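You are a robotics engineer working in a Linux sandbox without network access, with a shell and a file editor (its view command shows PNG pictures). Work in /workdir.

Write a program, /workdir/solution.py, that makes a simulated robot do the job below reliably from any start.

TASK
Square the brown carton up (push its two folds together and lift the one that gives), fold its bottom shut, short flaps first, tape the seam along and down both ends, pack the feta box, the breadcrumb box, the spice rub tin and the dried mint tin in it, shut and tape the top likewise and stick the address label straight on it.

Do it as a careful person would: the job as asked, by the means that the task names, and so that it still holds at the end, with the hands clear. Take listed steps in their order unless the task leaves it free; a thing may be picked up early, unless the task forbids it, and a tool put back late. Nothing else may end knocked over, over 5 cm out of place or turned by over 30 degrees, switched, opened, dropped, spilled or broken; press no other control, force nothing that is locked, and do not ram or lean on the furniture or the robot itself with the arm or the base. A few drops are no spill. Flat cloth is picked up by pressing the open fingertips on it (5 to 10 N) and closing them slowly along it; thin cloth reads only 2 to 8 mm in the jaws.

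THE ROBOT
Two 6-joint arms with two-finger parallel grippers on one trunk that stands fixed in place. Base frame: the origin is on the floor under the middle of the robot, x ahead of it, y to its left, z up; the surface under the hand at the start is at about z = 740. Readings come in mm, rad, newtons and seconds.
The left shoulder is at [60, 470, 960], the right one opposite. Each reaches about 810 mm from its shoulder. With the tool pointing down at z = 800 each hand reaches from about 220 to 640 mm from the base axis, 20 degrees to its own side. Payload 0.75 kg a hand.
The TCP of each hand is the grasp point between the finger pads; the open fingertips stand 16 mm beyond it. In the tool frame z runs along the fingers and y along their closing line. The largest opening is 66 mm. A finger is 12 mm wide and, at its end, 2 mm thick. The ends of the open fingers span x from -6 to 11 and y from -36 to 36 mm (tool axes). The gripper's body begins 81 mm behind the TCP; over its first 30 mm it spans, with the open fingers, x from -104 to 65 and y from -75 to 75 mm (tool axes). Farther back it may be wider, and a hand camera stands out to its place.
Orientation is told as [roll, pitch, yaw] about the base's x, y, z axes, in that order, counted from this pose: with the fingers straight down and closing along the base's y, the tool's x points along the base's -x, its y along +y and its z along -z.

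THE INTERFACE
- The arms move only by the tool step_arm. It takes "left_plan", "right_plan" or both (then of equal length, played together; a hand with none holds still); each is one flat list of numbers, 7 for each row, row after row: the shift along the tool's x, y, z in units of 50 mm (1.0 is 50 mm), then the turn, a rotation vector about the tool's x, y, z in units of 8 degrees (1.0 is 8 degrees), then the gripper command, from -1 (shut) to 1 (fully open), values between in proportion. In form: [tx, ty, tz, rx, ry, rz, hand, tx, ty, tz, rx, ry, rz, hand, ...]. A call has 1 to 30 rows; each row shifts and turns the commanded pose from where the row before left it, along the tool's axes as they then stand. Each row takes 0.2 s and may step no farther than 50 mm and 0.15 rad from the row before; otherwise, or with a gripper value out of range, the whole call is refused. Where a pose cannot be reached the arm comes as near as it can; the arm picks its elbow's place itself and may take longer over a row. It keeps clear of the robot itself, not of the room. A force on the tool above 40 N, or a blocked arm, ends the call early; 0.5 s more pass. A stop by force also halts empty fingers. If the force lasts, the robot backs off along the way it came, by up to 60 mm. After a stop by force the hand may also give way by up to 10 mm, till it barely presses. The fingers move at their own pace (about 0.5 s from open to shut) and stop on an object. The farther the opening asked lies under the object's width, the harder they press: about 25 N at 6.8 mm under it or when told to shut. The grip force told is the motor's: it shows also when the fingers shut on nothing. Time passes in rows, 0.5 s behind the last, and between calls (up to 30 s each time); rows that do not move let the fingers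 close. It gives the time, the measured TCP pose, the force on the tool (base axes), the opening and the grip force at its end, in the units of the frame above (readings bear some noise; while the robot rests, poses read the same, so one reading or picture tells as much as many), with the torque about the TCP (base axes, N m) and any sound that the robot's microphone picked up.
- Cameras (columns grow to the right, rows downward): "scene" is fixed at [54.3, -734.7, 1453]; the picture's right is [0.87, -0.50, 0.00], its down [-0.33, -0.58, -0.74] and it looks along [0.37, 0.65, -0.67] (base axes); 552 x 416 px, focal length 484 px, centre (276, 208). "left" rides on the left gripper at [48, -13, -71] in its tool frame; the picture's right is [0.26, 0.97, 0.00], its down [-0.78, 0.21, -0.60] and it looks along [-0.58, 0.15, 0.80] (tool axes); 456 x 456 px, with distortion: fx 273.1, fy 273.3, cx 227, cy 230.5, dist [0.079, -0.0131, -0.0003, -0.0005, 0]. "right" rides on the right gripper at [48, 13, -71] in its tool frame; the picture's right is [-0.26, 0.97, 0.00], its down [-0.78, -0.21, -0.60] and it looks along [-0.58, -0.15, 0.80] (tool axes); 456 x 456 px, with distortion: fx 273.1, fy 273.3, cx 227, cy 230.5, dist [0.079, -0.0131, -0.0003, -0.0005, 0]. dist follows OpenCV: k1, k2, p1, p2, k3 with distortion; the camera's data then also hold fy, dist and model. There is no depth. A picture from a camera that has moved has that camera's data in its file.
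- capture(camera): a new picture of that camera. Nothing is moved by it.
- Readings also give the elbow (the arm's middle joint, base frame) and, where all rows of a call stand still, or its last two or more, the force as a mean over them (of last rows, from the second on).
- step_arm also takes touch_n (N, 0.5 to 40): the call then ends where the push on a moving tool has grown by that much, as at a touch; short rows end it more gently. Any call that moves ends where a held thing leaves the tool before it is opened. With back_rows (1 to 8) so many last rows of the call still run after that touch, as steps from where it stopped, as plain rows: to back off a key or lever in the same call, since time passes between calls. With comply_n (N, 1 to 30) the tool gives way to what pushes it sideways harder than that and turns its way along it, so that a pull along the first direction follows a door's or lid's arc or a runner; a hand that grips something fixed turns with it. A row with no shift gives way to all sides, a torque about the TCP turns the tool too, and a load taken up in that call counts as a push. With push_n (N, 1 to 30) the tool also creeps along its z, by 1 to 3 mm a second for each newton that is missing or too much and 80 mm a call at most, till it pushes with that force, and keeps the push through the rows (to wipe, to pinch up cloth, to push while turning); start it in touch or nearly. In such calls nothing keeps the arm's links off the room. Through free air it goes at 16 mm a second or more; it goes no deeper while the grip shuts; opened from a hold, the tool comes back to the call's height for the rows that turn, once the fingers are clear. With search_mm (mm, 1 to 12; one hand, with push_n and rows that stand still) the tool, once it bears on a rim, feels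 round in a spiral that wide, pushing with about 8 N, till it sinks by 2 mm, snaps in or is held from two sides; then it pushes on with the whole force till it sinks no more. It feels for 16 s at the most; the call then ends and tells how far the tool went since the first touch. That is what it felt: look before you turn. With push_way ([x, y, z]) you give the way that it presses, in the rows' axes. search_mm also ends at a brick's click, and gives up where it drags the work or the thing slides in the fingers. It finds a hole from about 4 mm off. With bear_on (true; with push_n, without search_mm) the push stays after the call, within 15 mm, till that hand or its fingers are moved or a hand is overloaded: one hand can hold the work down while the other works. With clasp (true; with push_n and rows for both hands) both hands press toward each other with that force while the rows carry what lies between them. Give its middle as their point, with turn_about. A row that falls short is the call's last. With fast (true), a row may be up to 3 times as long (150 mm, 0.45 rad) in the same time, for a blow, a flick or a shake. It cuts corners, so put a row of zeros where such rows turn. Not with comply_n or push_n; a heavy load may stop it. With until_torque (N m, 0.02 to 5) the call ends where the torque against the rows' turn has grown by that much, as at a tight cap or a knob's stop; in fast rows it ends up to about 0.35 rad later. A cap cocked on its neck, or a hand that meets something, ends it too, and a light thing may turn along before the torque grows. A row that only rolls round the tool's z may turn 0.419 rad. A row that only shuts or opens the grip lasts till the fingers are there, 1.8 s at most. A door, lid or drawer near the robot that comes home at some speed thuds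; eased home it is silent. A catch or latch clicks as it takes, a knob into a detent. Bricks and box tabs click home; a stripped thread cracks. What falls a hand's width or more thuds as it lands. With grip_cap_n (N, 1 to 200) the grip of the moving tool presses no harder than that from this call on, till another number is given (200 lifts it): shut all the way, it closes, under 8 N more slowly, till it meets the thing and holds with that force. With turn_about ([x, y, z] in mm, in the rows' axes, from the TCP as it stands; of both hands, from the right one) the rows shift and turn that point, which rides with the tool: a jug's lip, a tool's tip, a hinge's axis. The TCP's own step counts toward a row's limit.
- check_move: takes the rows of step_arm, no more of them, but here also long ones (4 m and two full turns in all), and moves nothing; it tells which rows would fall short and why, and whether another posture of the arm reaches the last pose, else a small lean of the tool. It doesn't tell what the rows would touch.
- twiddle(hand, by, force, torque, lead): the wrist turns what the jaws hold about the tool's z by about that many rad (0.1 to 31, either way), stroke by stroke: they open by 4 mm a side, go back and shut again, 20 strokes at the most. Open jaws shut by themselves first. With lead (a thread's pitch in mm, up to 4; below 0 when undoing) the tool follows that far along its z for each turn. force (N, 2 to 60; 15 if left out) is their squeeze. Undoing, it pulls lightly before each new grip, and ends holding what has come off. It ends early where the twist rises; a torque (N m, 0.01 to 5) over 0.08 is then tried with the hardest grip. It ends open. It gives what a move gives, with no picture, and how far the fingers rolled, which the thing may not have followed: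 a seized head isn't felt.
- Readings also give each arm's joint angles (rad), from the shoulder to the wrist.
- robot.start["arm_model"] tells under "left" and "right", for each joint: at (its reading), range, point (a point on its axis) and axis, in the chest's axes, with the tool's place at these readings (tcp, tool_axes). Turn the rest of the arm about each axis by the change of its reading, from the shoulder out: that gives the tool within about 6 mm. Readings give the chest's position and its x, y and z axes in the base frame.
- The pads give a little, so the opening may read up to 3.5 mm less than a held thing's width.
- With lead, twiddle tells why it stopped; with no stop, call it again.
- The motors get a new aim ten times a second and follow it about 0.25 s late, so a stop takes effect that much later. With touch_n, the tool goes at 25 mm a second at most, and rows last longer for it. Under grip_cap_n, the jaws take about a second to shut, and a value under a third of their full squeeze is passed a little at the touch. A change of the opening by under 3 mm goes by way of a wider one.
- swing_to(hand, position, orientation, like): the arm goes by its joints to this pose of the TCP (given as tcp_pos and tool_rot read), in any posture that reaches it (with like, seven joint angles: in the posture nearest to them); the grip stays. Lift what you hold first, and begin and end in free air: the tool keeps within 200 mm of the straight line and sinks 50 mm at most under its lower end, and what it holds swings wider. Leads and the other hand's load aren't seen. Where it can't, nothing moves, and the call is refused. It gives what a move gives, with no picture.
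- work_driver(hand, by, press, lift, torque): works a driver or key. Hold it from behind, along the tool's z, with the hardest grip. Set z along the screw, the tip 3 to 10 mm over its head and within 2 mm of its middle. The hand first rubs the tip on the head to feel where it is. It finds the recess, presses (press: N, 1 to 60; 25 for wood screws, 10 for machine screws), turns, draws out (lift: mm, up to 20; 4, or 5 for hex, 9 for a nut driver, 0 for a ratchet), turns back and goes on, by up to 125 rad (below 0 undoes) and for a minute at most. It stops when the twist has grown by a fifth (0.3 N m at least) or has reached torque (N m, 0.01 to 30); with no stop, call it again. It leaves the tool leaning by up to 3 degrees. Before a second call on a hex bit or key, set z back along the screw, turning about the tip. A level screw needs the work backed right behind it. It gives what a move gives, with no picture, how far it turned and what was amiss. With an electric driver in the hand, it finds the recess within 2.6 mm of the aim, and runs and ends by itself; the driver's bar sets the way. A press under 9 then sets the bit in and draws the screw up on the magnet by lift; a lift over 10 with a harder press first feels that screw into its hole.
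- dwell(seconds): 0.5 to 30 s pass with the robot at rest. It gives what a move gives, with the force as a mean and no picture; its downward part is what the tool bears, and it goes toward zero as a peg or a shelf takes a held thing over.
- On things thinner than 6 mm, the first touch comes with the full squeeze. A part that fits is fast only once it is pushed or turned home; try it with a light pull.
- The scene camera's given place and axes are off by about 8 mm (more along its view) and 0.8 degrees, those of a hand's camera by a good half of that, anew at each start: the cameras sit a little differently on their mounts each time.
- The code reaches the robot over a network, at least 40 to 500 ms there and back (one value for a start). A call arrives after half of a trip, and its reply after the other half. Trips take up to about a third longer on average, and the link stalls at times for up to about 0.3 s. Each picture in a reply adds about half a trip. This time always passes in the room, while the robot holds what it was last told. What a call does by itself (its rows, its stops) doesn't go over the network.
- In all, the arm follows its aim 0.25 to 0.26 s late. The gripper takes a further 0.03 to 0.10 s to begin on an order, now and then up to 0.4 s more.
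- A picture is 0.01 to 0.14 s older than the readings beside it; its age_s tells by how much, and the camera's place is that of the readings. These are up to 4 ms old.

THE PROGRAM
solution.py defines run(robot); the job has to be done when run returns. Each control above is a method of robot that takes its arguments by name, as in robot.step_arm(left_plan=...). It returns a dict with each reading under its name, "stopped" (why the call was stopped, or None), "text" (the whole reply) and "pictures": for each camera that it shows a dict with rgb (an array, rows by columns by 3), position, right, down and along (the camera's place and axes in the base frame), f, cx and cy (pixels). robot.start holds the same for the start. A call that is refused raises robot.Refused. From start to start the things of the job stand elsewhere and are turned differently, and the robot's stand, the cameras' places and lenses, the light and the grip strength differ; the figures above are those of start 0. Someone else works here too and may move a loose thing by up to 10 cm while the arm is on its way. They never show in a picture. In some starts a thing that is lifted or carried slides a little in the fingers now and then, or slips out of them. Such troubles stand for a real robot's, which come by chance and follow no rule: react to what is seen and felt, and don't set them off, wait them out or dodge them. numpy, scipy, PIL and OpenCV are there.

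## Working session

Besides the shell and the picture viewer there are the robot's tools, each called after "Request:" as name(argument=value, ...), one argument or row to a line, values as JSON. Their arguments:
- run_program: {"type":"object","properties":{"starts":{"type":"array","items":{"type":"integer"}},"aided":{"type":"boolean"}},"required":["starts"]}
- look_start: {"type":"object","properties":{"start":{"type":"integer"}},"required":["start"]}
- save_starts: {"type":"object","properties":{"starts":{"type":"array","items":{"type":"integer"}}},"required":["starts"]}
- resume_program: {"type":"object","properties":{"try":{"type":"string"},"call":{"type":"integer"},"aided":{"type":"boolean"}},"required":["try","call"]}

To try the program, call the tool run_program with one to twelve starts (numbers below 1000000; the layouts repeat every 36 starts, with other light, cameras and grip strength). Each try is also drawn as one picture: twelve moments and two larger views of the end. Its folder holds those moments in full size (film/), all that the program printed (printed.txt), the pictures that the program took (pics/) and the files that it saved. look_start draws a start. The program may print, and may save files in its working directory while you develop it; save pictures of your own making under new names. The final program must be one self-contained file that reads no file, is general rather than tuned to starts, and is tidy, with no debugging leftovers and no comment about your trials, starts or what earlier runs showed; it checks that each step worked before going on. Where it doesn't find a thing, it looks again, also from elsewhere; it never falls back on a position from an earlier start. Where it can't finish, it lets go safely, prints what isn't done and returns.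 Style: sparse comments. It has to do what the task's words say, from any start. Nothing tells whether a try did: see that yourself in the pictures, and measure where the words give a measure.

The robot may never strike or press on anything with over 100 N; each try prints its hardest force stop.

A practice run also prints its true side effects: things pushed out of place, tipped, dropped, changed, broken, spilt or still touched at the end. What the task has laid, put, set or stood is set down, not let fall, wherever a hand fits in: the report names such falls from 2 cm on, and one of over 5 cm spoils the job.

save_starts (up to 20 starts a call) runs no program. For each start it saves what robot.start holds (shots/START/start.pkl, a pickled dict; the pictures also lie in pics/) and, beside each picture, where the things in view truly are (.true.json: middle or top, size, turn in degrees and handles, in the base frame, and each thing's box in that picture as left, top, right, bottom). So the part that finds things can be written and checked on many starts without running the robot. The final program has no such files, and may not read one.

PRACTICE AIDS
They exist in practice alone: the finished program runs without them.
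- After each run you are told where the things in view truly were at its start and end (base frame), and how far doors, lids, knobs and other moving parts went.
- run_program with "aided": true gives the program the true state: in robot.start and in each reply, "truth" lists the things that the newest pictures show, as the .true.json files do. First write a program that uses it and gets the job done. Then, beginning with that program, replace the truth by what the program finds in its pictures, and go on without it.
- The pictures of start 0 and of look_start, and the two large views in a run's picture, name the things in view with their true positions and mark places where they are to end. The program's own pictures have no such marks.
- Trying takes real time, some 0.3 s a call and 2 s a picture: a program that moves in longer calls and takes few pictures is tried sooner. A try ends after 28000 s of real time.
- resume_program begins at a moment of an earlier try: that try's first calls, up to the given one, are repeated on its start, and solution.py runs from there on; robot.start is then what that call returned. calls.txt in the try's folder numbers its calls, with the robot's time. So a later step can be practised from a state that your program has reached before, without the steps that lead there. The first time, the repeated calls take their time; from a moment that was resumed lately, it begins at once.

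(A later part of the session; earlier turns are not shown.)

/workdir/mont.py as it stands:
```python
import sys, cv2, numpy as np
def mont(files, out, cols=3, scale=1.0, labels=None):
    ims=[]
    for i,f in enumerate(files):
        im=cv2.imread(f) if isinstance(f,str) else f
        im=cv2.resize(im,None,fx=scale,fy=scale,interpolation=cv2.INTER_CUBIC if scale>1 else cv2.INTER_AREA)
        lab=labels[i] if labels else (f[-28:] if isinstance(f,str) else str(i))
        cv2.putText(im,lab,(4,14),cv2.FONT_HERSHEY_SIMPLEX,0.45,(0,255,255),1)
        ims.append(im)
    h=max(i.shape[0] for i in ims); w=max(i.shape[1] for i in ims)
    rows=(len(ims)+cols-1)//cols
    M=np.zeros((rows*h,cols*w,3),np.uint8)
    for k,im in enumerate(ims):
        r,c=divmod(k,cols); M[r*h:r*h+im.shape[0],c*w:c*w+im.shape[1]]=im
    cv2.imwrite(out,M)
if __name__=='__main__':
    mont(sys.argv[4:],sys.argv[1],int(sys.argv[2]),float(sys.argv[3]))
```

```bash
cd /workdir; cat src/square.py src/carry.py src/fold.py
```

```text
def room_for(rig, *things):
    """Least clearance of the carton, in any of these places, from everything else."""
    return clearance(np.vstack([box.edges(20) for thing in things for box in thing.boxes()]), rig.obstacles('carton'))


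def spare(rig, arm, stops):
    return min(9.0, rig.rate(arm, stops, ('carton', 'table', 'arm'))[0])


def between(first, last, angle=0.0):
    steps = 2 + int(max(math.dist(first.pose[:2], last.pose[:2]) / 25, abs(first.turn - last.turn) / 6))
    return [Sleeve(pose, angle) for pose in np.linspace(first.pose, last.pose, steps)]


def behind_fold(sleeve, hold, gap=0.0, up=2.0, force=0.0, down=0.0):
    """The shut left hand on the table behind the left fold; hold is its lean, heading and roll."""
    R = lean(hold[0], heading(sleeve.turn + hold[1]), hold[2])
    return at(sleeve.at(-198 - gap, 0, up), R, SHUT, sleeve.e * force - EZ * down, MID)


def on_fold(sleeve, tilt, angle, gap=0.0, up=0.0, force=0.0, along=0.0):
    """The open right hand on the right fold, which swings round the foot of its wall."""
    spoke, ahead = (sleeve.axes @ rot(EY, -a) @ EX for a in (angle, angle + 90))
    R = lean(np.interp(angle, [60, 90, 160], [tilt, 15, 5]), -sleeve.e)
    return at(sleeve.at(36, 0, 3.7 + up) + spoke * (161 + gap), R, grip_for(56), ahead * along - spoke * force)


def squaring_ends(rig):
    """Places with room to bend the carton over, each with the left hand's hold there; the best first."""
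    ends = []
    for x, y, turn in ((405, -95, -86), (405, -122, -86), (375, -135, -80), (395, -148, -80), (340, -150, -72), (350, -172, -75), (315, -175, -65), (305, -198, -62)):
        end = Sleeve((*(A([x, y]) + 198 * heading(turn)[:2]), turn), 50)
        ways = {hold: [behind_fold(end, hold, *gap) for gap in ((0, 2), (25, 17), (70, 140))] for hold in itertools.product((44, 50), (5, 20, -10), [-90])}
        score, hold = max(((spare(rig, rig.left, way), hold) for hold, way in ways.items()), key=lambda pair: pair[0])
        ends.append((min(score, room_for(rig, end)), end, hold))
    return sorted(ends, key=lambda entry: -entry[0])


def squaring_plan(rig, sleeve, ends, least=0):
    """How the carton can be squared from where it lies: score, left hold, right tilt, end place and left hold there."""
    angle = max(2, sleeve.angle)
    holds = [(k, h, -90) for k in ((35, 40, 29) if angle < 55 else (46,)) for h in (20, 5, 35, -10)]
    holds = [(spare(rig, rig.left, [behind_fold(sleeve, hold, 12, 60), behind_fold(sleeve, hold, 11, -1)]), hold) for hold in holds]
    score, hold = max(holds, key=lambda pair: pair[0])
    best = least - 0.1, None
    for limit, end, last in ends:
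        limit = min(limit, score)
        if limit > best[0]:
            limit = min(limit, room_for(rig, *between(sleeve, end, max(50, angle))[1:]))
        if limit > best[0]:
            limit = min(limit, spare(rig, rig.left, [behind_fold(sleeve, hold), behind_fold(end, last)]))
        for tilt in (25, 16) if limit > best[0] else ():
            arc = [on_fold(sleeve, tilt, angle, 10, 60), on_fold(sleeve, tilt, angle, 10, -4), on_fold(sleeve, tilt, max(50, angle))]
            arc += [on_fold(end, tilt, a) for a in (50, 90, 136)]
            best = max(best, (min(limit, spare(rig, rig.right, arc)), (hold, tilt, end, last)), key=lambda pair: pair[0])
    return best


def drag_ways(rig, path):
    """For each hand, ways to press on the flat carton while it follows the path."""
    ways = {}
    for arm, spots, tools in ((rig.left, [(x, y) for x in (-160, -100) for y in (-70, 0, 70, -105, 105)], [(k, -65, roll) for k in (35, 40) for roll in (0, -90)]),
                              (rig.right, [(140, 40), (140, -40), (60, -60)], [(k, 20, 0) for k in (0, 20)])):
        for spot, (k, h, roll) in ((spot, tool) for tool in tools for spot in spots):
            presses = [at(s.at(*spot, 10), lean(k, heading(h), roll), SHUT, -EZ * 10, UNDER) for s in path]
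            way = [Stop(presses[0].p + EZ * 45, presses[0].R, SHUT), *presses]
            if spare(rig, arm, way) > 5:
                ways[arm] = way
                break
    return ways


def drag(rig, ways):
    for arm, way in ways.items():
        rig.travel(arm, rig.choose(arm, {0: way})[1], SHUT)
    rig.settle(*ways, tolerance=2.0)
    for stops in (lambda way: way[1:2], lambda way: way[2:], lambda way: [Stop(way[-1].p + EZ * 45, way[-1].R)]):
        if len(ways) == 2:
            rig.both(list(zip(stops(ways[rig.left]), stops(ways[rig.right]))), 8)
        else:
            rig.go(rig.right, *stops(ways[rig.right]), speed=8)


def better_place(rig, sleeve, ends):
    """Ways for the hands to drag the flat carton to the nearest place where it can be squared."""
    def effort(goal):
        return math.dist(goal.pose[:2], sleeve.pose[:2]) + 2 * abs(goal.turn - sleeve.turn)

    turns = [sleeve.turn] + [sleeve.turn + wrap(turn - sleeve.turn) for turn in range(-100, -51, 12)]
    goals = sorted((Sleeve((x, y, turn)) for x in range(370, 471, 20) for y in range(-390, -189, 20) for turn in turns), key=effort)
    goals = (g for g in goals if g.at(-198, 0, 0)[0] > 290 and room_for(rig, g) > 12 and squaring_plan(rig, g, ends, 7)[1])
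    goals, least = list(itertools.islice(goals, 24)), min(6.0, room_for(rig, sleeve) - 2)

    def ways_between(first, last):
        path = between(first, last)
        ways = drag_ways(rig, path) if room_for(rig, *path) > least else {}
        return ways if len(ways) == 2 or (rig.right in ways and first.turn == last.turn) else None

    for shift in ((0, 0), (0, -30), (-30, 0), (-25, -45), (-25, -80), (-50, -60), (0, 30)):
        via = Sleeve(sleeve.pose + (*shift, 0))
        first = ways_between(sleeve, via)
        for ways in filter(None, (ways_between(via, goal) for goal in goals if first or not any(shift))):
            return first if any(shift) else ways


def open_sleeve(rig, sleeve, plan, offset):
    """Pushes the folds together, lifts the right one and bends the walls over, so that they stay square."""
    left, right = rig.left, rig.right
    (hold, tilt, end, last), first = plan, max(2, sleeve.angle)
    for arm, way in ((left, [behind_fold(sleeve, hold, 12, 60), behind_fold(sleeve, hold), behind_fold(end, last)]),
                     (right, [on_fold(sleeve, tilt, first, 10, 60), *[on_fold(end, tilt, a) for a in (50, 90, 136)]])):
        rig.travel(arm, rig.choose(arm, {0: way})[1], way[0].grip)
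    confirm(rig, sleeve, (left, right), 20)
    rig.both([(behind_fold(sleeve, hold, 11, 12), on_fold(sleeve, tilt, first, 10, 6))], 15)
    rig.settle(left, right, tolerance=1.5)
    rig.both([(behind_fold(sleeve, hold, 10, -2, 0, 5), on_fold(sleeve, tilt, first, 10, -11 if first < 10 else 3))], 4)
    low, high = (np.clip((arm.pose[0] + arm.pose[1] @ tip)[2] - TABLE, -5, 5) for arm, tip in ((left, MID + EY * 2), (right, UNDER)))
    high = (high if first < 10 else 0) + offset - 0.3

    def pair(where, hold, angle, force=None):
        force = force or np.interp(angle, [10, 25, 35, 50, 70, 85], [14, 10, 7, 4, 5, 9])
        stop = on_fold(where, tilt, angle, 0, high, force, 2.3)
        return behind_fold(where, hold, 0, low + 2, -stop.push @ where.e), stop

    rig.go(right, on_fold(sleeve, tilt, first, 7, high), speed=3)
    rig.settle(right, tolerance=0.7)
    rig.both([(behind_fold(sleeve, hold, 0, low - 1, force, 2.5), on_fold(sleeve, tilt, first, 0, high, force))
              for force in (5, np.interp(first, [10, 35], [14, 7]))], 4)
    rig.both([pair(sleeve, hold, first + a) for a in (2, 4, 6)], 4)
    half = max(50, first + 6)
    for angles in np.split(np.linspace(first + 8, half, 11), [4]):
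        rig.both([pair(sleeve, hold, a) for a in angles], 12)
        if np.linalg.norm(right.miss) > 12:
            raise Failed('the fold did not give')
    slide = between(sleeve, end)
    rig.both([pair(where, mix, half) for where, mix in zip(slide, np.linspace(hold, last, len(slide)))], 12)
    sleeve.place(end.pose)
    rig.both([pair(end, last, a) for a in np.linspace(half, 85, 10)], 12)
    rig.both([pair(end, last, 88, 20)], 4)
    rig.go(left, behind_fold(end, last, 14, low + 2), speed=2)
    sleeve.angle = 90.0
    rig.world['carton'] = sleeve.boxes()
    rig.go(left, behind_fold(end, last, 25, 17), behind_fold(end, last, 70, 140))
    rig.travel(left, PARKED)
    rig.go(right, *[on_fold(end, tilt, a, 0, high, np.interp(a, [85, 100, 120, 160], [20, 16, 9, 5]), 2.3) for a in range(91, 137, 3)], speed=10)
    rig.call('dwell', seconds=7)
    rig.go(right, *[on_fold(end, tilt, a, np.interp(a, [92, 120], [1.5, 0]), high, np.interp(a, [112, 120], [0, 3])) for a in range(132, 91, -4)], speed=8)
    withdraw(rig, right, end.e * 60 + EZ * 30)


def square_up(rig, sleeve):
    offsets = iter((0, -1.5, 1.5, -3, 3, 0, -1, 1))
    for _ in range(12):
        ends = squaring_ends(rig)
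        score, plan = squaring_plan(rig, sleeve, ends)
        ways = better_place(rig, sleeve, ends) if score < 5 and sleeve.angle < 10 else None
        with recovering(rig):
            if ways:
                drag(rig, ways)
            elif plan:
                open_sleeve(rig, sleeve, plan, next(offsets, 0))
        inspect(rig, sleeve)
        if sleeve.angle > 80:
            return
    raise Failed('the carton does not square up')
def clasp_and_turn(rig, path, lift, squeeze, across, skew=0.0):
    """Carries the carton by its end walls along (middle of the hold, turn, roll, left hand's dip, right hand's tilt)."""
    left, right = rig.left, rig.right

    def left_stop(frame, option, gap=0.0, force=squeeze):
        middle, turn, roll, dip, _ = frame
        e = heading(turn)
        R = rot(EZ, option[1]) @ rot(np.cross(EZ, e), dip * option[2]) @ rot(e, roll + option[0]) @ lean(90, e)
        return at(middle - e * (118.5 + gap + 5 * abs(R[:, 0] @ e)) - rot(e, roll) @ EZ * skew, R, SHUT, e * force, MID)

    def right_stop(frame, option, gap=0.0, force=squeeze):
        middle, turn, roll, _, tilt = frame
        e = heading(turn)
        R = rot(e, roll + across) @ lean(90 - tilt, -e, option)
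        return at(middle + e * (118.5 + gap + 5 * abs(R[:, 0] @ e)), R, grip_for(62), -e * force, MID)

    def above(frame, by):
        return (frame[0] + EZ * by, *frame[1:])

    keys = [path[0], above(path[0], lift[0]), *path[1:-1], above(path[-1], lift[1]), above(path[-1], 10)]
    frames = [tuple(x + (y - x) * t for x, y in zip(a, b)) for a, b in zip(keys, keys[1:])
              for t in np.linspace(0, 1, 2 + int(max(abs(b[1] - a[1]), abs(b[2] - a[2])) / 9))[1:]]
    picks = {}
    lefts = [(r, yaw, k) for yaw in (0, -15, 15) for k in (1, 0.6) for r in (0, 90, 180, -90)]
    for arm, stop, options in ((left, left_stop, lefts), (right, right_stop, (0, 180))):
        ways = {o: [stop(above(path[0], 50), o, 30, 0), stop(path[0], o, 15, 0), *[stop(f, o) for f in frames],
                    stop(path[-1], o, 25, 0)] for o in options}
        picks[arm], q = rig.choose(arm, ways, ('carton', 'arm'))
        rig.travel(arm, q, ways[picks[arm]][0].grip)

    def pair(frame, gap=0.0, force=squeeze):
        return left_stop(frame, picks[left], gap, force), right_stop(frame, picks[right], gap, force)

    rig.both([pair(path[0], 15, 0)], 20)
    rig.settle(left, right, tolerance=2.5)
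    rig.both([pair(path[0], 0, 2), pair(path[0])], 5)
    rig.both([pair(f) for f in frames], 15)
    with contextlib.suppress(Stopped):
        rig.both([pair(path[-1], 0, squeeze * 0.7), pair(above(path[-1], -2), 0, 4)], 4)
    rig.both([pair(path[-1], 14, 0)], 4)
    rig.both([pair(above(path[-1], 30), 35, 0)])


def work_place(rig):
    places = [(394 - 0.3 * k, -215 - k, -52 + k / 20) for k in range(0, 71, 10)]
    return max(places, key=lambda pose: min(14, room_for(rig, Carton(pose, 'top', 90, 90))))


def stand_up(rig, sleeve):
    """Sets the squared carton on its top flaps, bottom up."""
    for _ in range(3):
        box = Carton(work_place(rig), 'bottom')
        start, end = sleeve.at(-79, 0, 113.5), box.at(0, 30, -46.5)
        middle = (start + end) / 2 * [1, 1, 0] + EZ * (TABLE + 205)
        with recovering(rig):
            path = [(start, sleeve.turn, 0, 24, 10), (middle, (sleeve.turn + box.turn) / 2, -50, 0, 15), (end, box.turn, -90, 10, 26)]
            clasp_and_turn(rig, path, (70, 30), 12, 90, 6)
        if inspect(rig, box, sleeve)[0] is box:
            return box
        if sleeve.angle < 80:
            square_up(rig, sleeve)
    raise Failed('the carton does not stand up')


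def turn_over(rig, box):
    for _ in range(3):
        goal = Carton(work_place(rig), 'top')
        start, end = box.at(0, 0, -70), goal.at(0, 0, -23)
        middle = (start + end) / 2 * [1, 1, 0] + EZ * (TABLE + 210)
        with recovering(rig):
            clasp_and_turn(rig, [(start, box.turn, 0, 20, 26), (middle, -70, 90, 0, 0), (end, goal.turn, 180, 20, -26)], (70, 90), 15, 0)
        if inspect(rig, goal, box)[0] is goal:
            return goal
    raise Failed('the carton is not turned over')
def flap_point(angle, radius, off):
    """Inward and upward from the crease to a point outside a flap that is folded in by the angle; and the way to push."""
    s, c = math.sin(math.radians(angle)), math.cos(math.radians(angle))
    return radius * s - off * c, radius * c + off * s, (c, -s)


def fold_short_flaps(rig, box):
    """Leaves the left hand pinning the left flap, and the carton with it."""
    left, right = rig.left, rig.right

    def fold(side, R, angle, off=4.0, force=0.0):
        inward, up, _ = flap_point(angle, np.interp(angle, [0, 100], [55, 38]), off)
        return at(box.at(side * (115 - inward), 28 + 4 * side, up), R, SHUT, -EZ * force, UNDER)

    tools = {}
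    for arm, side, options in ((left, -1, [(k, h, 0) for k in (58, 64) for h in (0, 10, -10, 20, -20, -30)]),
                               (right, 1, [(k, h, 30) for k in (44, 38) for h in (156, 168, 144)])):
        poses = {(k, h, r): lean(k, heading(box.turn + h), r) for k, h, r in options}
        pick, q = rig.choose(arm, {o: [fold(side, R, 0, 35), fold(side, R, 50), fold(side, R, 110)] for o, R in poses.items()})
        tools[side] = poses[pick]
        rig.travel(arm, q, SHUT)
    rig.both([tuple(fold(s, tools[s], 0, 16) for s in (-1, 1))], 15)
    rig.settle(left, right, tolerance=2.0)
    rig.both([tuple(fold(s, tools[s], a) for s in (-1, 1)) for a in range(0, 101, 10)], 10)
    rig.go(left, fold(-1, tools[-1], 110, force=15), speed=4)
    rig.go(right, *[fold(1, tools[1], a, 7) for a in (85, 70, 55)], fold(1, tools[1], 55, 30), speed=12)


def crease_short_flap(rig, box, side):
    """Holds the flap far down for a while, so that it stays flat."""
    right = rig.right

    def press(roll, angle, off=6.0, force=0.0):
        inward, up, (a, b) = flap_point(angle, np.interp(angle, [100, 155], [40, 31]), off)
        R = lean(np.interp(angle, [100, 155], [24, 13]), -side * box.e, roll)
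        return at(box.at(side * (115 - inward), 0, up), R, SHUT, (EZ * b - side * box.e * a) * force, MID)

    ways = {roll: [press(roll, 55, 25), press(roll, 100), press(roll, 155)] for roll in (45, -45, 135, -135)}
    roll, q = rig.choose(right, ways, ('carton', 'table'), enough=7)
    rig.travel(right, q, SHUT, but=['carton'])
    rig.settle(right, tolerance=2.0)
    rig.go(right, *[press(roll, a, force=5) for a in range(55, 156, 10)], speed=10)
    rig.call('dwell', seconds=7)
    rig.go(right, *[press(roll, a, 8) for a in range(145, 70, -10)], speed=8)
    rig.go(right, right.here()._replace(p=right.target[0] + EZ * 70))


def unpin(rig, box):
    p, R = rig.left.target
    rig.go(rig.left, Stop(p + EZ * 14, R), Stop(p + EZ * 45 - box.e * 10, R), Stop(p + EZ * 60 - box.e * 80, R), speed=12)


def back_left_wall(rig, box):
    left = rig.left
    ways = {(k, h): [at(box.at(-118.5 - gap, 0, -22), lean(k, heading(box.turn + h)), SHUT, tip=MID) for gap in (45, 12, 1)]
            for k in (90, 82) for h in (0, 15, -15)}
    pick, q = rig.choose(left, ways)
    rig.travel(left, q, SHUT, but=['carton'])
    rig.go(left, ways[pick][1])
    rig.settle(left, tolerance=2.0)
    rig.go(left, ways[pick][2], speed=6)


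def long_flap_stop(box, side, R, angle, off=0.0, force=None):
    outside = np.interp(angle, [-60, 0, 90], [10, 5, 3.5]) + off
    inward, up, (a, b) = flap_point(angle, np.interp(angle, [-60, 0, 90], [80, 68, 58]), outside)
    force = np.interp(angle, [-50, 0, 25, 90], [1, 2, 5, 5]) if force is None else force
    return at(box.at(-50 - 4 * side, side * (80 - inward), up + 4.3), R, SHUT, (EZ * b - side * box.n * a) * force, A([6, 0, 15.5]))


def reach_long_flap(rig, box, side, start):
    """Takes a hand to the outside of its flap; returns the tool's axes."""
    arm = rig.left if side > 0 else rig.right
    options = [(k, h) for k in (56, 62, 68) for h in (-14, -4, -24, -34, 4)] if side > 0 else [(48, 163), (42, 150)]
    ways = {}
    for k, h in options:
        R = lean(k, heading(box.turn + h))
        ready = long_flap_stop(box, side, R, start, 22, 0)
        ways[k, h] = [ready._replace(p=ready.p + EZ * 45), ready] + [long_flap_stop(box, side, R, a) for a in (start, 45, 90)]
    pick, q = rig.choose(arm, ways, ('carton', 'flaps', 'table', 'arm'))
    rig.travel(arm, q, SHUT, but=['carton'])
    rig.go(arm, ways[pick][1])
    rig.settle(arm, tolerance=2.0)
    return ways[pick][1].R


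def fold_long_flaps(rig, box):
    """Both at once, so that the carton stays where it is."""
    rig.world['flaps'] = box.long_flaps() + box.block(LID)
    try:
        front, back = [reach_long_flap(rig, box, side, start) for side, start in zip((-1, 1), box.long)]
    finally:
        del rig.world['flaps']

    def pair(angles, *args):
        return long_flap_stop(box, 1, back, angles[1], *args), long_flap_stop(box, -1, front, angles[0], *args)

    rig.both([pair(np.maximum(box.long, a)) for a in np.linspace(min(box.long), 30, 7)], 10)
    if max(abs(arm.miss @ box.n) for arm in (rig.left, rig.right)) > 18:
        rig.both([pair(box.long, 22, 0)], 10)
        raise Failed('the long flaps are stuck')
    rig.both([pair(np.maximum(box.long, a)) for a in np.linspace(38, 90, 7)], 10)
    rig.call('dwell', seconds=5)
    rig.both([pair((a, a), 5, 0) for a in range(88, 40, -9)], 9)
    rig.both([tuple(Stop(arm.target[0] + EZ * 40 + box.e * s, arm.target[1]) for arm, s in ((rig.left, -20), (rig.right, 90)))])
    box.long = [52.0] * 2


def flatten_short_flaps(rig, box):
    rig.world['carton'], rig.world['flaps'] = box.block(85), box.long_flaps()
    try:
        fold_short_flaps(rig, box)
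        crease_short_flap(rig, box, 1)
        unpin(rig, box)
        back_left_wall(rig, box)
        crease_short_flap(rig, box, -1)
        withdraw(rig, rig.left, -box.e * 30)
    finally:
        del rig.world['flaps']
    box.short = [90.0] * 2


def fold_flaps(rig, box):
    for _ in range(4):
        if max(box.long) < 15:
            with recovering(rig):
                flatten_short_flaps(rig, box)
            inspect(rig, box)
        if min(box.short) > 75:
            with recovering(rig):
                fold_long_flaps(rig, box)
            inspect(rig, box)
            if min(box.long) > 30:
                return
    raise Failed(f'the {box.side} flaps do not fold')


def spread_long_flaps(rig, box):
    """Bends both long flaps outward, to let a hand in."""
    def stop(side, R, angle, off=0.0, force=0.0):
        inward, up, (a, b) = flap_point(angle, np.interp(angle, [-85, 0], [58, 64]), -4 - off)
        return at(box.at(-40 - 4 * side, side * (80 - inward), up + 4.3), R, SHUT, (side * box.n * a - EZ * b) * force, MID)

    rig.world['carton'] = box.walls()
    tools = {}
    for arm, side, options in ((rig.left, 1, [(k, h) for k in (46, 52, 58, 40) for h in (0, 10, -10, 20, -20)]),
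                               (rig.right, -1, [(k, h) for k in (20, 30, 10) for h in (180, 160, 135, 90)])):
        ways = {}
        for k, h in options:
            R = lean(k, heading(box.turn + h))
            ready = stop(side, R, 0, 18)
            ways[k, h] = [ready._replace(p=ready.p + EZ * 50), ready] + [stop(side, R, a) for a in (0, -45, -90)]
        pick, q = rig.choose(arm, ways, ('arm',))
        tools[side] = ways[pick][1].R
        rig.travel(arm, q, SHUT)

    def pair(*args):
        return tuple(stop(side, tools[side], *args) for side in (1, -1))

    rig.both([pair(0, 18)], 15)
    rig.settle(rig.left, rig.right, tolerance=2.0)
    rig.both([pair(a, 0, 4) for a in range(0, -91, -18)], 10)
    rig.call('dwell', seconds=6)
    rig.both([pair(a, 6) for a in (-75, -60, -45)], 9)
    rig.both([tuple(Stop(arm.target[0] + EZ * 70, arm.target[1]) for arm in (rig.left, rig.right))])
    box.long = [SPREAD] * 2


def open_wide(rig, box):
    for _ in range(3):
        with recovering(rig):
            spread_long_flaps(rig, box)
        inspect(rig, box)
        if max(box.long) < -35:
            return
    raise Failed('the long flaps do not stay out of the way')
```

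```bash
cd /workdir; cat src/tape.py src/pack.py src/label.py
```

```text
ASIDE = (430, -730, -5)


def hold_seam(rig, box):
    left = rig.left
    ways = {(k, h): [at(box.at(-58, 0, z), lean(k, heading(box.turn + h)), 1.0, tip=UNDER) for z in (85, LID)]
            for k in (54, 60) for h in (0, 8, -8, 16, -16, -25)}
    pick, q = rig.choose(left, ways)
    rig.travel(left, q, 1.0)
    rig.settle(left, tolerance=2.0)
    down = ways[pick][1]
    rig.go(left, down._replace(push=-EZ * 10), down._replace(push=-EZ * 22), speed=9)
    if left.miss[2] > 10:
        raise Failed('the flaps do not go flat')
    rig.world['carton'] = box.block(LID)


def reach_gun(rig, gun, height, grip=None):
    """Takes the right hand over the gun's place; returns by how much it has to be skewed to spare the wrist."""
    ways = {skew: [gun.skewed(skew).over(z) for z in (height, 0)] for skew in (0, 7, -7, 14, -14, 21, -21)}
    skew, q = rig.choose(rig.right, ways, (gun.name, 'table', 'carton'), enough=6)
    rig.travel(rig.right, q, grip, speed=24 if rig.right.load else 36)
    return skew


def take_gun(rig, gun):
    right = rig.right
    gun.hold, gun.grip = GUN_HOLD, GUN_GRIP
    skew = reach_gun(rig, gun, 100, grip_for(48))
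    confirm(rig, gun, [right], 30)
    rig.go(right, gun.skewed(skew).over(45))
    rig.settle(right)
    confirm(rig, gun, [right], 14)
    gun.home = gun.pose if gun.home is None else gun.home
    rig.go(right, gun.skewed(skew).over(0), speed=10)
    rig.settle(right)
    rig.fingers(right, 0)
    if not 17 < right.opening < 27:
        rig.fingers(right, 48)
        raise Failed('the tape gun is not in the hand')
    gun.place(gun.skewed(skew).pose)
    gun.load(right)
    del rig.world[gun.name]
    rig.go(right, gun.over(35), speed=10)


def lay_gun_down(rig, gun, pose):
    right = rig.right
    gun.place(pose)
    gun.place(gun.skewed(reach_gun(rig, gun, 35)).pose)
    rig.settle(right, tolerance=2.5)
    with contextlib.suppress(Stopped):
        rig.go(right, gun.over(0, 3), speed=6)
    right.unload()
    rig.world[gun.name] = gun.boxes()
    rig.play({right: right.wait(2)})
    rig.fingers(right, 44)
    rig.go(right, gun.over(45), speed=12)
    rig.go(right, gun.over(100))


def bring_gun(rig, gun, pose):
    """Sees to it that the gun lies at the pose, whether it is in the hand or elsewhere."""
    for _ in range(5):
        with recovering(rig):
            if not rig.right.load:
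                take_gun(rig, gun)
            lay_gun_down(rig, gun, pose)
        if not rig.right.load:
            locate(rig, gun, [rig.look(rig.right)], 300)
            if math.dist(gun.pose[:2], pose[:2]) < 30 and abs(wrap(gun.turn - pose[2])) < 25:
                return
    raise Failed('the tape gun does not lie where it should')


def tape_colour(view):
    hue, sat, val = cv2.split(cv2.cvtColor(view.rgb, cv2.COLOR_RGB2HSV).astype(np.float32))
    return np.clip((sat - 130) / 50, 0, 1) * (hue > 6) * (hue < 24) * (val > 25)


def gun_error(view, gun, pose):
    """How far the roller lies off along its axle, and the droop, from the tape's edges; None if unseen."""
    p, R = pose
    rows = A([(141, -59), (135, -58), (126, -56), (55, -39), (45, -42), (35, -43), (20, -41)], float)
    z = np.arange(-90.0, 91)
    points = np.dstack([np.repeat(rows[:, None], len(z), 1), np.tile(z, (len(rows), 1))])
    seen = view.sample(tape_colour(view), p + (points - gun.hold) @ gun.grip @ R.T)
    band = np.r_[[-1 / 20] * 10, [0] * 2, [1 / 45] * 45, [0] * 2, [-1 / 20] * 10]
    fits = [np.convolve(row, band, 'same') for row in seen]
    shift, droop = np.meshgrid(np.arange(-55, 30, 0.5), np.arange(-8, 20, 0.25))
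    score = np.mean([np.interp(shift + (141 - x) * np.sin(np.radians(droop)), z, fit) for x, fit in zip(rows[:, 0], fits)], 0)
    score -= 0.0004 * np.abs(shift + 175 * np.sin(np.radians(droop)))
    if score.max() < 0.55:
        return None
    best = score > score.max() - 0.03
    return shift[best].mean(), droop[best].mean()


def pin_aside(rig, box):
    left = rig.left
    rig.world['lane'] = [span((-330, 120), (-32, 32), (-100, 260)).moved(box.at(0, 0, 0), box.axes)]
    ways = {(k, h): [at(box.at(-62, 58, z), lean(k, heading(box.turn + h)), SHUT, tip=UNDER) for z in (LID + 25, LID)]
            for h in (-46, -38, -54, -30) for k in (56, 62)}
    pick, q = rig.choose(left, ways)
    del rig.world['lane']
    p, R = left.target
    rig.go(left, Stop(p + EZ * 10, R), Stop(p + EZ * 30, R), speed=10)
    rig.play({left: left.swing([q], 25, SHUT)})
    rig.settle(left, tolerance=2.0)
    rig.go(left, ways[pick][1]._replace(push=-EZ * 20), speed=8)


def aim_gun(rig, box, gun):
    right = rig.right
    way = [gun.on(box, 155, 45, 5), gun.on(box, 131, -50, 5), gun.on(box, 0, 12, 22), gun.on(box, -118, 12, 34), gun.on(box, -131, -60, 80)]
    rig.travel(right, rig.choose(right, {0: way}, ('carton', 'table', 'arm', 'leaflet'))[1], speed=24)
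    for x, z in ((155, 45), (155, 45), (130, 70), (100, 50)):
        rig.go(right, gun.on(box, x, z, 5), speed=12)
        rig.settle(right, tolerance=2.5)
        error = gun_error(rig.look(rig.left), gun, right.pose)
        if error:
            gun.correct(*error)
            gun.load(right)
            if abs(error[0]) < 8:
                return
    raise Failed('the roller of the tape gun is not in sight')


def start_tape(rig, box, gun):
    right = rig.right
    rig.go(right, gun.on(box, 155, 30, 5), gun.on(box, 152, -50, 5), speed=14)
    for press in (8, 11, 13):
        rig.settle(right, tolerance=2.5)
        rig.heard.clear()
        rig.go(right, gun.on(box, 130.5, -50, 5, press), speed=5, rest=2)
        rig.go(right, gun.on(box, 130.5, -10, 5, press, 4), speed=6)
        if 'rip' in rig.heard:
            return
        rig.go(right, gun.on(box, 150, -10, 5), gun.on(box, 150, -50, 5), speed=10)
    raise Failed('the tape does not take')


def draw_tape(rig, box, gun):
    """Over the near edge, along the seam and down the far end; tells whether the strip is in one piece."""
    right = rig.right
    rig.go(right, *gun.run(box, (127, 4, 5, 8, 1), (122, 15, 5, 8), (112, 14, 6, 6, -3), (102, 12, 8, 4, -11)), speed=4)
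    rig.go(right, gun.on(box, 35, 12, 12, 4, -11), speed=9)
    pin_aside(rig, box)
    rig.go(right, *gun.run(box, (-50, 12, 15, 4, -11), (-100, 12, 18, 3, -9)), speed=9)
    level = right.miss[2]
    for x in range(-113, -145, -5):
        rig.go(right, gun.on(box, x, 12, 19, 3, -9), speed=5)
        if right.miss[2] < level - 6:
            break
    rig.go(right, *gun.run(box, (-131, 3, 30, -1, -7), (-130.5, -2, 50, -5, -5), (-130.5, -4, 75, -7, -4),
                           (-130.5, -18, 77, -10, -4), (-130.5, -50, 77, -12, -3)), speed=7, turn=4, rest=1)
    whole = 'snap' not in rig.heard
    rig.heard.clear()
    rig.go(right, *gun.run(box, (-131, -48, 60, -6), (-165, -50, 52), (-170, 60, 52)), speed=10, turn=4, rest=2)
    for z in (90, 130):
        if whole and 'snap' not in rig.heard:
            rig.go(right, gun.on(box, -170, z, 45), speed=10, rest=4)
    if whole and 'snap' not in rig.heard:
        raise Failed('the tape is not cut')
    return whole


def tear_off(rig, box, gun):
    """Lifts the gun from wherever it got stuck, which cuts the tape."""
    p, R = rig.right.target
    x, _, z = (p + R @ rig.right.tip - box.at(0, 0, LID)) @ box.axes
    if abs(x) < 200 and z < 40:
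        x = x + 25 * np.sign(x) * (z < 5)
        rig.go(rig.right, *gun.run(box, (x, z, 20 if x > -110 else 55), (x, 45, 45), (x - 25, 130, 45)), speed=10, turn=4)


def tape_cover(views, box):
    """How much of the seam shows tape on both its sides."""
    points = A([[box.at(x, y, LID) for x in range(-105, 106, 10)] for y in (-9, 9)])
    return (np.max([view.sample(tape_colour(view), points) for view in views], 0).min(0) > 0.5).mean()


def lay_strip(rig, box, gun):
    hold_seam(rig, box)
    take_gun(rig, gun)
    aim_gun(rig, box, gun)
    try:
        start_tape(rig, box, gun)
        return draw_tape(rig, box, gun)
    except Failed:
        if rig.right.opening > 12:
            tear_off(rig, box, gun)
        raise


def tape_seam(rig, box, gun):
    for _ in range(6):
        whole = False
        with recovering(rig):
            whole = lay_strip(rig, box, gun)
            withdraw(rig, rig.left, EZ * 60 - box.e * 30)
            rig.travel(rig.left, PARKED, 1.0)
        if rig.right.load:
            bring_gun(rig, gun, gun.home if whole and box.side == 'top' else ASIDE)
        else:
            locate(rig, gun, reach=300)
        box.long = [90.0] * 2 if whole else box.long
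        views = inspect(rig, box)[1]
        if whole and min(box.long) > 75 and tape_cover(views, box) > 0.85:
            return
    raise Failed(f'the {box.side} seam is not taped')
EDGE = 238.0


def floor_at(rig, point):
    return BOARD if clearance(A([[point[0], point[1], TABLE + 4]]), rig.world['board']) < -3 else TABLE


def pick_up(rig, arm, item, toward, grip):
    rig.travel(arm, rig.choose(arm, {0: item.way(item.foot, toward, grip)}, (item.name, 'table'))[1], 1.0)
    toward -= item.turn
    for height, slack in ((36, 30), (0, 12)):
        confirm(rig, item, [arm], slack)
        item.floor = floor_at(rig, item.centre)
        rig.go(arm, item.hold(item.foot, item.turn + toward, grip, height), speed=18 if height else 10)
        if height:
            rig.settle(arm)
    rig.fingers(arm, 0)
    if abs(arm.opening - item.size[1] + 1) > 5:
        rig.fingers(arm, 66)
        raise Failed(f'the {item.name} is not in the hand')
    p, R = arm.target
    arm.load, arm.held = (0.12, A([0, 0, 15.0])), (item.boxes()[0].edges() - p) @ R
    del rig.world[item.name]
    rig.go(arm, item.hold(item.foot, item.turn + toward, grip, 70), speed=18)


def set_down(rig, arm, item, foot, toward, grip, approach=(EZ * 70, EZ * 14)):
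    """Lowers the item by the offsets in approach to its place, and lets go."""
    stops = [item.hold(foot + offset, toward, grip) for offset in approach]
    rig.travel(arm, rig.choose(arm, {0: stops}, ('table', 'carton'))[1], speed=30)
    rig.look(arm)
    for stop in stops[1:]:
        rig.go(arm, stop, speed=18)
        rig.settle(arm, tolerance=1.6)
    rig.go(arm, item.hold(foot, toward, grip, -1, 4), speed=5)
    if arm.miss[2] > 12:
        rig.go(arm, stops[1], speed=12)
        raise Failed(f'the {item.name} does not go down')
    arm.unload()
    rig.go(arm, item.hold(foot, toward, grip)._replace(grip=1.0), rest=2)
    item.place((foot[0], foot[1], toward))
    item.floor = foot[2]
    rig.world[item.name] = item.boxes()
    rig.go(arm, item.hold(foot, toward, grip, 25), stops[0], speed=15)


def reaches(rig, arm, item, foot, toward, grip, height=90):
    return rig.rate(arm, item.way(foot, toward, grip, height), (item.name, 'table', 'arm'))[0]


def free_spots(rig, item):
    """Places between the arms where the item would stand free and level, with its heading there."""
    spots = []
    for x, y, h in itertools.product((275, 300, 330, 360, 400), range(-120, 91, 15), (60,) if item.round else (45, 90, 0, 135)):
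        foot = A([x, y, floor_at(rig, (x, y))])
        points = Box(foot + EZ * 20, rot(EZ, h), item.size + [12, 12, 0]).edges()
        level = {floor_at(rig, p) for p in points[points[:, 2] < foot[2] + 10]}
        free = clearance(points, rig.obstacles(item.name, 'board'))
        if len(level) == 1 and free > 4 and points[:, 0].min() > EDGE:
            spots.append((abs(y - 10) + x - 4 * min(free, 25), h, foot))
    return [spot[1:] for spot in sorted(spots, key=lambda spot: spot[0])]


def next_move(rig, item, foot, toward):
    """Hand, heading, grip and (for the left hand) the spot at which the right one can take over; or None."""
    left, right = rig.left, rig.right
    options = [(k, 0) for k in (0, 8, 13, 18)] if item.round else [(k, d) for d in (0, 12, 20, 26) for k in (0, 8, 15)]
    rated = [(reaches(rig, right, item, foot, toward, grip, 60), grip) for grip in options]
    grips = [grip for score, grip in sorted(rated, key=lambda pair: -min(pair[0], 11)) if score > max(rated)[0] - 4 or score > 8]
    for grip, h in itertools.product(grips[:4], item.headings()):
        if reaches(rig, right, item, item.foot, h, grip) > 8:
            return right, h, grip, None
    takes = []
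    for k in (0, 15, -15, 30, -30):
        takes += [(k, h) for h in item.headings() if reaches(rig, left, item, item.foot, h, (k, 0)) > 8][:1]
    for h, spot in free_spots(rig, item):
        ends = [h + turn for turn in (range(0, 360, 45) if item.round else (0, 180))]
        if any(reaches(rig, right, item, spot, end, grips[0]) > 10 for end in ends):
            for (k, h), end in itertools.product(takes, ends):
                if reaches(rig, left, item, spot, end, (k, 0), 70) > 9:
                    return left, h, (k, 0), (spot, end)


def place_for(box, item, packed):
    """Foot and heading in the carton: the boxes are stacked at its front, the tins at its back."""
    height = sum(other.size[2] for other in packed if other.round == item.round)
    return box.at(0, 49 if item.round else -32, 4 + height - box.height), box.turn + 90


def put_in(rig, box, item, foot, toward):
    rim, inward = box.at(0, 0, 0)[2] - foot[2], box.n * (-1 if item.round else 1)
    over = [EZ * (rim + 85) + inward * 14, EZ * (rim + 14) + inward * 14, EZ * (rim - 6) + inward * 12, EZ * (rim - 10)]
    set_down(rig, rig.right, item, foot, toward, item.grip, over + [EZ * 12] * int(rim > 30))
    locate(rig, item, [rig.look(rig.right)], 60)
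    return math.dist(item.foot, foot) < 20


def pack(rig, box, item, packed):
    left, right = rig.left, rig.right
    for _ in range(9):
        place = place_for(box, item, packed)
        with recovering(rig):
            if left.load:
                set_down(rig, left, item, item.foot, item.turn, item.grip)
            if not right.load:
                move = next_move(rig, item, *place)
                if not move:
                    raise NoRoom(f'the {item.name} is out of reach')
                arm, toward, item.grip, spot = move
                rig.travel(left if arm is right else right, PARKED)
                pick_up(rig, arm, item, toward, item.grip)
                if spot:
                    set_down(rig, left, item, *spot, item.grip)
                    continue
            if put_in(rig, box, item, *place):
                return
        if not left.load and not right.load:
            item.floor = floor_at(rig, item.centre)
            locate(rig, item, reach=200)
        inspect(rig, box)
    raise Failed(f'the {item.name} is not in the carton')


def pack_all(rig, box, goods):
    """In the given order, unless one has to make room for another."""
    packed = []
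    while len(packed) < len(goods):
        rest = [item for item in goods if item not in packed]
        item = next((item for item in rest if next_move(rig, item, *place_for(box, item, packed))), rest[0])
        pack(rig, box, item, packed)
        packed.append(item)
    for item in goods:
        del rig.world[item.name]
    inspect(rig, box)
def take_label(rig, label):
    """Pinches the end that stands out of the feeder and peels the label off; returns how the hand holds it."""
    left = rig.left

    def stop(along, up, opening, option=None):
        skew, k, roll = option or pick
        return at(label.at(along - 57, 0, label.height + up), lean(k, heading(label.turn + skew), roll), grip_for(opening), tip=MID)

    ways = {option: [stop(*point, option) for point in ((-30, 25, 32), (-15, -2, 32), (16, -2, 32), (10, 110, 0))]
            for option in itertools.product((0, -8, -16, -24), (72, 64), (90, -90))}
    pick, q = rig.choose(left, ways, (label.name, 'arm'), enough=8)
    rig.travel(left, q, grip_for(32))
    rig.look(left)
    rig.go(left, stop(-15, -2, 32), speed=15)
    rig.settle(left)
    rig.look(left)
    rig.go(left, stop(16, -2, 32), speed=8)
    rig.settle(left)
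    rig.fingers(left, 0)
    rig.go(left, *[stop(along, up, 0) for along, up in ((14, 15), (10, 45), (10, 80), (0, 120))], speed=6)
    rig.look(left)
    return pick


def lay_label(rig, box, skew, roll):
    """The far end goes down first; the right hand holds the label while the left lets go, then wipes it flat."""
    left, right = rig.left, rig.right

    def lower(k, x, z, opening=0):
        return at(box.at(x, 0, LID + z), lean(k, heading(box.turn + skew), roll), grip_for(opening), tip=MID)

    def press(x, z, opening, force=0):
        return at(box.at(x, 0, LID + z), lean(18, -box.e), grip_for(opening), -EZ * force, UNDER)

    k, q = rig.choose(left, {k: [lower(k, -24, 110), lower(k, -41, 5), lower(k, -90, 25)] for k in (72, 66)})
    rig.travel(left, q, speed=24)
    rig.go(left, lower(k, -24, 70), speed=12)
    rig.settle(left, tolerance=1.5)
    rig.look(left)
    rig.go(left, *[lower(k, 57 - math.sqrt(97 ** 2 - z * z), z) for z in (52, 40, 28, 16, 6)], speed=5)
    rig.settle(left, tolerance=1.5)
    rig.look(left)
    rig.travel(right, rig.choose(right, {0: [press(40, 40, 40), press(40, 0, 40), press(-48, 0, 40)]})[1], grip_for(40))
    rig.settle(right, tolerance=2.0)
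    rig.look(right)
    rig.go(right, press(10, 20, 40), press(10, 0, 40, 8), press(48, 0, 40, 8), press(48, 12, 40), press(0, 12, 40), press(0, 0, 40, 8), speed=8)
    rig.look(right)
    rig.go(left, lower(k, -41, 8, 10), rest=2)
    rig.go(left, lower(k, -75, 10, 10), lower(k, -130, 45, 10), speed=6)
    rig.look(right)
    rig.travel(left, PARKED, but=['carton'])
    rig.go(right, press(-52, 0, 40, 8), press(-52, 15, 40), press(0, 15, 0), press(0, 0, 0, 8), press(-52, 0, 0, 8), press(-52, 15, 0),
           press(0, 15, 0), press(0, 0, 0, 8), press(50, 0, 0, 8), press(50, 60, 0), speed=10)


def stick_label(rig, box, label):
    rig.travel(rig.right, PARKED)
    locate(rig, label)
    skew, _, roll = take_label(rig, label)
    lay_label(rig, box, skew, roll)
    stuck = Label(box.pose, box.height + LID)
    stuck.boxes = list
    views = inspect(rig, box)[1]
    if not stuck.sight(views, 60) or abs(stuck.turn - box.turn) > 8:
        raise Failed('the label is not straight on the carton')
```

```bash
cd /workdir; cat harness.py; cat harness_extra.py; cat hall.sh; cat lib.py; cat lg.py; ls runs | tail -20
```

```text
"""Kinematic run over layouts: harness.py FIRST LAST layouts... [-v]"""
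exec(open('/workdir/lib.py').read())
import io, warnings, contextlib as cl; warnings.simplefilter("ignore")
LAY=pickle.load(open('/workdir/lay0.pkl','rb')); verbose='-v' in sys.argv
start=pickle.load(open('/workdir/shots/0/start.pkl','rb'))
def stack():
    f=sys._getframe(1); S={}
    while f: S.setdefault(f.f_code.co_name,f); f=f.f_back
    return S
class Fake:
    Refused=type('Refused',(Exception,),{}); start=start; rows=0; held={}
    def reply(s):
        o=dict(start); o['stopped']=None; S=stack(); o['heard']='rip' if 'draw_tape' not in S or rig.heard else 'snap'; o['time_s']=s.rows*.2
        for h,a in rig.arms.items():
            q=a.goal-a.offset; o[h+'_joint angles']=np.insert(q,2,0).tolist(); p,R=chain(h,q)[:2]
            if 'fingers' in S and S['fingers'].f_locals['arm'] is a: s.held[h]=21 if 'take_gun' in S else S['pick_up'].f_locals['item'].size[1]-1 if 'pick_up' in S else 0
            if a.grip>-.99: s.held[h]=0
            o[h+'_tcp_pos']=p.tolist(); o[h+'_tool_rot']=Rot.from_matrix(R@DOWN).as_euler('xyz').tolist(); o[h+'_opening']=max(33*(a.grip+1),s.held.get(h,0))
        return o
    def step_arm(s,**k): s.rows+=max(len(v)//7 for n,v in k.items() if n.endswith('plan'))+4; return s.reply()
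    def swing_to(s,**k): s.rows+=6; return s.reply()
    def dwell(s,seconds): s.rows+=5*seconds; return s.reply()
SKIP=('play','go','both','settle','travel','fingers','look_at','views_of','choose','<listcomp>','withdraw','stack','who','check','inspect','locate','__exit__')
def who(): return [n for n in stack() if n not in SKIP][0]
class HRig(Rig):
    def look(s,arm): s.robot.rows+=3; s.pics+=1; return 1
    def choose(s,arm,options,but=('carton','table','arm'),enough=12.):
        o,q=Rig.choose(s,arm,options,but,enough); sc=s.rate(arm,options[o],but)[0]
        if verbose: print('   pick',who(),arm.hand,round(sc),o,np.degrees(q).round())
        if sc<float(os.environ.get("SC",5)): s.notes.append(f'{who()}:{arm.hand[0]}={sc:.0f}')
        return o,q
    def play(s,plans,rest=0):
        n=max(map(len,plans.values())); worst={}; w=who(); S=stack()
        skip={'carton'}|{f.f_locals[k].name for f in S.values() for k in ('item','gun','label') if f.f_code.co_name in ('pick_up','set_down','take_gun','reach_gun','lay_gun_down','take_label') and k in f.f_locals}|{'flaps'}
        for i in sorted({*range(0,n,3),n-1}):
            B={}
            for a in s.arms.values():
                q,g=plans[a][min(i,len(plans[a])-1)][:2] if a in plans else (a.goal,a.grip); B[a.hand]=arm_shape(a,q,g)
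                if a not in plans: continue
                P=B[a.hand][1][:-len(a.held)] if 0 else B[a.hand][1]
                D={k:clearance(P,b) for k,b in s.world.items() if k not in skip and not (a.load and w in ('set_down','pick_up'))}; D['lim']=a.ease(q)+2*('travel' in S)*9
                for k,d in D.items(): worst[a.hand[0]+':'+k[:6]]=min(worst.get(a.hand[0]+':'+k[:6],1e3),round(d))
            worst['hands']=min(worst.get('hands',1e3),round(clearance(B['left'][1],B['right'][0])))
        for k,d in worst.items():
            if d<(1 if 'lim' in k else 4): s.bad[w+':'+k]=min(s.bad.get(w+':'+k,99),d)
        return Rig.play(s,plans,rest)
def calibrate(rig):
    rig.swing_to(rig.left,PARKED); rig.swing_to(rig.right,np.radians(SURVEY['right'][-1])); rig.robot.rows+=200; return []
def find(self,views,reach): return (L.pop(self.name) if self.name in L else self.pose),1.
for C in (Sleeve,Carton,Item,Gun,Label): C.find=find
Sleeve.gauge=Carton.gauge=lambda s,v:1.
gun_error=lambda *a:(0,0); tape_cover=lambda *a:1.
def leaflet_boxes(views):
    p=L.get('leaflet',(L['foot'],-280,0)); return [span((0,10),(-215,215),(0,330)).moved(A([*p[:2],TABLE]),rot(EZ,p[2])@rot(EY,36))]
goals={}; _dw,_drag,_os=drag_ways,drag,open_sleeve
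def drag_ways(rig,path):
    w=_dw(rig,path)
    if rig.right in w: goals[id(w[rig.right])]=(path[-1].pose,w)
    return w
def drag(rig,ways): _drag(rig,ways); g=goals[id(ways[rig.right])][0]; rig.notes.append(f'drag{len(ways)}{(g-job.sleeve.pose).round().astype(int)}'); job.sleeve.place(g)
def open_sleeve(rig,sleeve,plan,offset): rig.notes.append(f'{plan[0][:2]}/{plan[1]}>{plan[2].at(-198,0,0)[:2].round().astype(int)}{plan[3][:2]}'.replace(', ',',')); _os(rig,sleeve,plan,offset)
_lg=lay_gun_down
def lay_gun_down(rig,gun,pose): _lg(rig,gun,pose)
if os.path.exists('/workdir/harness_extra.py'): exec(open('/workdir/harness_extra.py').read())
args=[int(a) for a in sys.argv[1:] if a!='-v']
for s in args[2:]:
    L=dict(LAY[s]); robot=Fake(); rig=HRig(robot); rig.notes=[]; rig.bad={}; rig.pics=0; job=Job(rig); t0=time.time(); out=io.StringIO()
    try:
        with cl.redirect_stdout(sys.stdout if verbose else out):
            for k,(name,step) in enumerate(job.steps()):
                if k<args[1]: step()
                if k<args[0]: rig.notes,rig.bad=[],{}
            if args[1]>9: job.clear_hands()
        res='ok'
    except Failed as e: res=f'FAILED {e}'
    except Exception: traceback.print_exc(limit=-3); res='EXC'
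    print(s,res,f't={robot.rows*.2:.0f} p={rig.pics} cpu={time.time()-t0:.0f}',*rig.notes,*[f'{k}={d}' for k,d in rig.bad.items()],*set(out.getvalue().splitlines()),flush=True)
if os.environ.get('WP'):
    work_place=lambda rig: tuple(map(float,os.environ['WP'].split(',')))
if os.environ.get('RELAY'):
    _relay=relay
    def relay(rig,item,grips):
        try: return _relay(rig,item,grips)
        except NoRoom: pass
        w=lambda *a: print(*a,file=sys.stderr)
        w({k:[(b.centre.round(),b.half) for b in v][:1] for k,v in rig.world.items()}); w(item.name,item.pose.round(),'grips',grips,'box',job.box.pose)
        w('takes',[(k,round(h),round(reaches(rig,rig.left,item,item.foot,h,(k,0)))) for k in (0,15,-15,30,-30) for h in item.headings()[:2]])
        for h,spot in free_spots(rig,item)[:14]:
            ends=[h+t for t in (range(0,360,45) if item.round else (0,180))]
            f=lambda arm,e,g,z:(round(arm.follow(item.way(spot,e,g,z))[0]),round(reaches(rig,arm,item,spot,e,g,z)))
            w(spot,h,'R',[f(rig.right,e,grips[0],90) for e in ends],'L',[max((f(rig.left,e,(k,0),70) for e in ends),key=lambda p:p[1]) for k in (0,15,-15,30)])
        sys.exit()
#!/bin/bash
cd /workdir; export OMP_NUM_THREADS=1 OPENBLAS_NUM_THREADS=1; a=$1; b=$2; shift 2; S=${@:-$(seq 0 35)}
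echo $S | tr ' ' '\n' | xargs -P2 -n2 python3 harness.py $a $b | sort -n
import os, pickle, sys
for f in 'base cam body rig calib see things square carry fold tape pack label main dev'.split():
    if os.path.exists(f'/workdir/src/{f}.py'): exec(compile(open(f'/workdir/src/{f}.py').read(),f'/workdir/src/{f}.py','exec'))
from mont import mont
np.set_printoptions(suppress=True, linewidth=170, precision=2)
import glob
def rundir(run): return sorted(glob.glob(f'/workdir/runs/{run}*'))[0]
def mkarm(d):
    a=Arm.__new__(Arm); a.stand=np.zeros(3); a.tip=TIP; a.__dict__.update(d); return a
def loadrun(run):
    L=pickle.load(open(rundir(run)+'/log.pkl','rb')); V=[]; last=L['log'][-1][4]
    arms={h:mkarm(last[h]) for h in SIDE}
    for e in L['views']:
        v=View.__new__(View); v.__dict__.update(e['view']); v.n=e['n']; v.who=e.get('who'); v.cam=e['cam']; v.truth={t['name']:t for t in e['truth'] or []}; v.arms={h:mkarm(e['arms'][h]) for h in SIDE}
        for h in SIDE: v.arms[h].offset=arms[h].offset; v.arms[h].stand=arms[h].stand
        if v.cam!='scene': v.arm=arms[v.cam]; v.p,v.R=v.arm.camera(v.shot)
        V.append(v)
    return L['log'],V,arms
def bgr(v): return cv2.cvtColor(v.rgb,cv2.COLOR_RGB2BGR)
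def draw(im,v,P,col=(0,255,0),closed=True,k=1):
    P=A(P,float); Q=np.vstack([np.linspace(a,b,8) for a,b in zip(P,np.roll(P,-1,0))][:None if closed else -1])
    if (((Q-v.p)@v.R[:,2])<10).any(): return
    cv2.polylines(im,[(((v.project(Q)+.5)*k-.5)*16).astype(np.int32)],False,col,1,cv2.LINE_AA,4)
def outline(t):
    s=A(t['size']); c=A(t['centre'])
    if 'tin' in t['name']: a=np.linspace(0,2*np.pi,24); P=np.column_stack([np.cos(a)*s[0]/2,np.sin(a)*s[0]/2,np.full(24,s[2]/2)])
    else: P=A([[-1,-1,1],[1,-1,1],[1,1,1],[-1,1,1]])*s/2
    return P@rot(EZ,t['yaw']).T+c
def flat_outline(T):
    t=T['brown carton']; return A([[-115,-131,10],[275,-131,10],[275,131,10],[-115,131,10]])@rot(EZ,t['yaw']).T+t['centre']
def upright(im,v): return im if v.cam=='scene' else cv2.rotate(im,cv2.ROTATE_180)
def sheet(run,out='v/a.png',cols=4,scale=.8,ns=None):
    log,V,arms=loadrun(run); V=[v for v in V if ns is None or v.n in ns]
    mont([upright(bgr(v),v) for v in V],out,cols,scale,[f'{v.n} {v.cam}' for v in V])

def zoom(run,point,ns=None,out='v/a.png',cols=4,k=3,w=60,h=45,cam='scene'):
    log,V,arms=loadrun(run); ims=[]; names=[]
    for v in V:
        if v.cam==cam and (ns is None or v.n in ns):
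            u=v.project(point).astype(int); im=np.pad(bgr(v),((200,200),(200,200),(0,0)))[u[1]+200-h:u[1]+200+h,u[0]+200-w:u[0]+200+w]
            ims.append(cv2.resize(im,None,fx=k,fy=k,interpolation=cv2.INTER_CUBIC)); names.append(str(v.n))
    mont(ims,out,cols,1,names)
def true_sleeve(v, last={}):
    T=v.truth; t=T.get('brown carton')
    if t: return A([*(A(t['centre'])+79*heading(t['yaw']))[:2],t['yaw']])
def over(v,lines,pose,col=(0,255,0),im=None):
    im=bgr(v) if im is None else im
    for l in placed_at(A(lines,float),pose): draw(im,v,l,col,False)
    return im
import sys; from lib import *
log,V,arms=loadrun(sys.argv[1]); lo,hi=int(sys.argv[2]),int(sys.argv[3])
for n,name,kw,o,A_,*who in log:
    if lo<=n<=hi and 'left_tcp_pos' in o:
        s=f"{n} {who[0][0][:9] if who and who[0] else name[:4]} {len(kw.get('left_plan',kw.get('right_plan',[])))//7} t={o['time_s']:.0f}"
        for h in SIDE:
            a=mkarm(A_[h]); p,R=a.pose; s+=f" | {(p+R@MID).round()} e{(p-a.target[0]).round()} F{a.force.round()} {a.opening:.0f}"
        print(s.replace('. ',' ').replace('.]',']'),o.get('heard') or '')
057_start25
058_start25
059_start11
059_start15
059_start16
059_start19
059_start26
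059_start29
059_start3
059_start32
059_start33
059_start34
059_start5
059_start7
060_start11
060_start16
060_start25
060_start29
060_start3
060_start7
```

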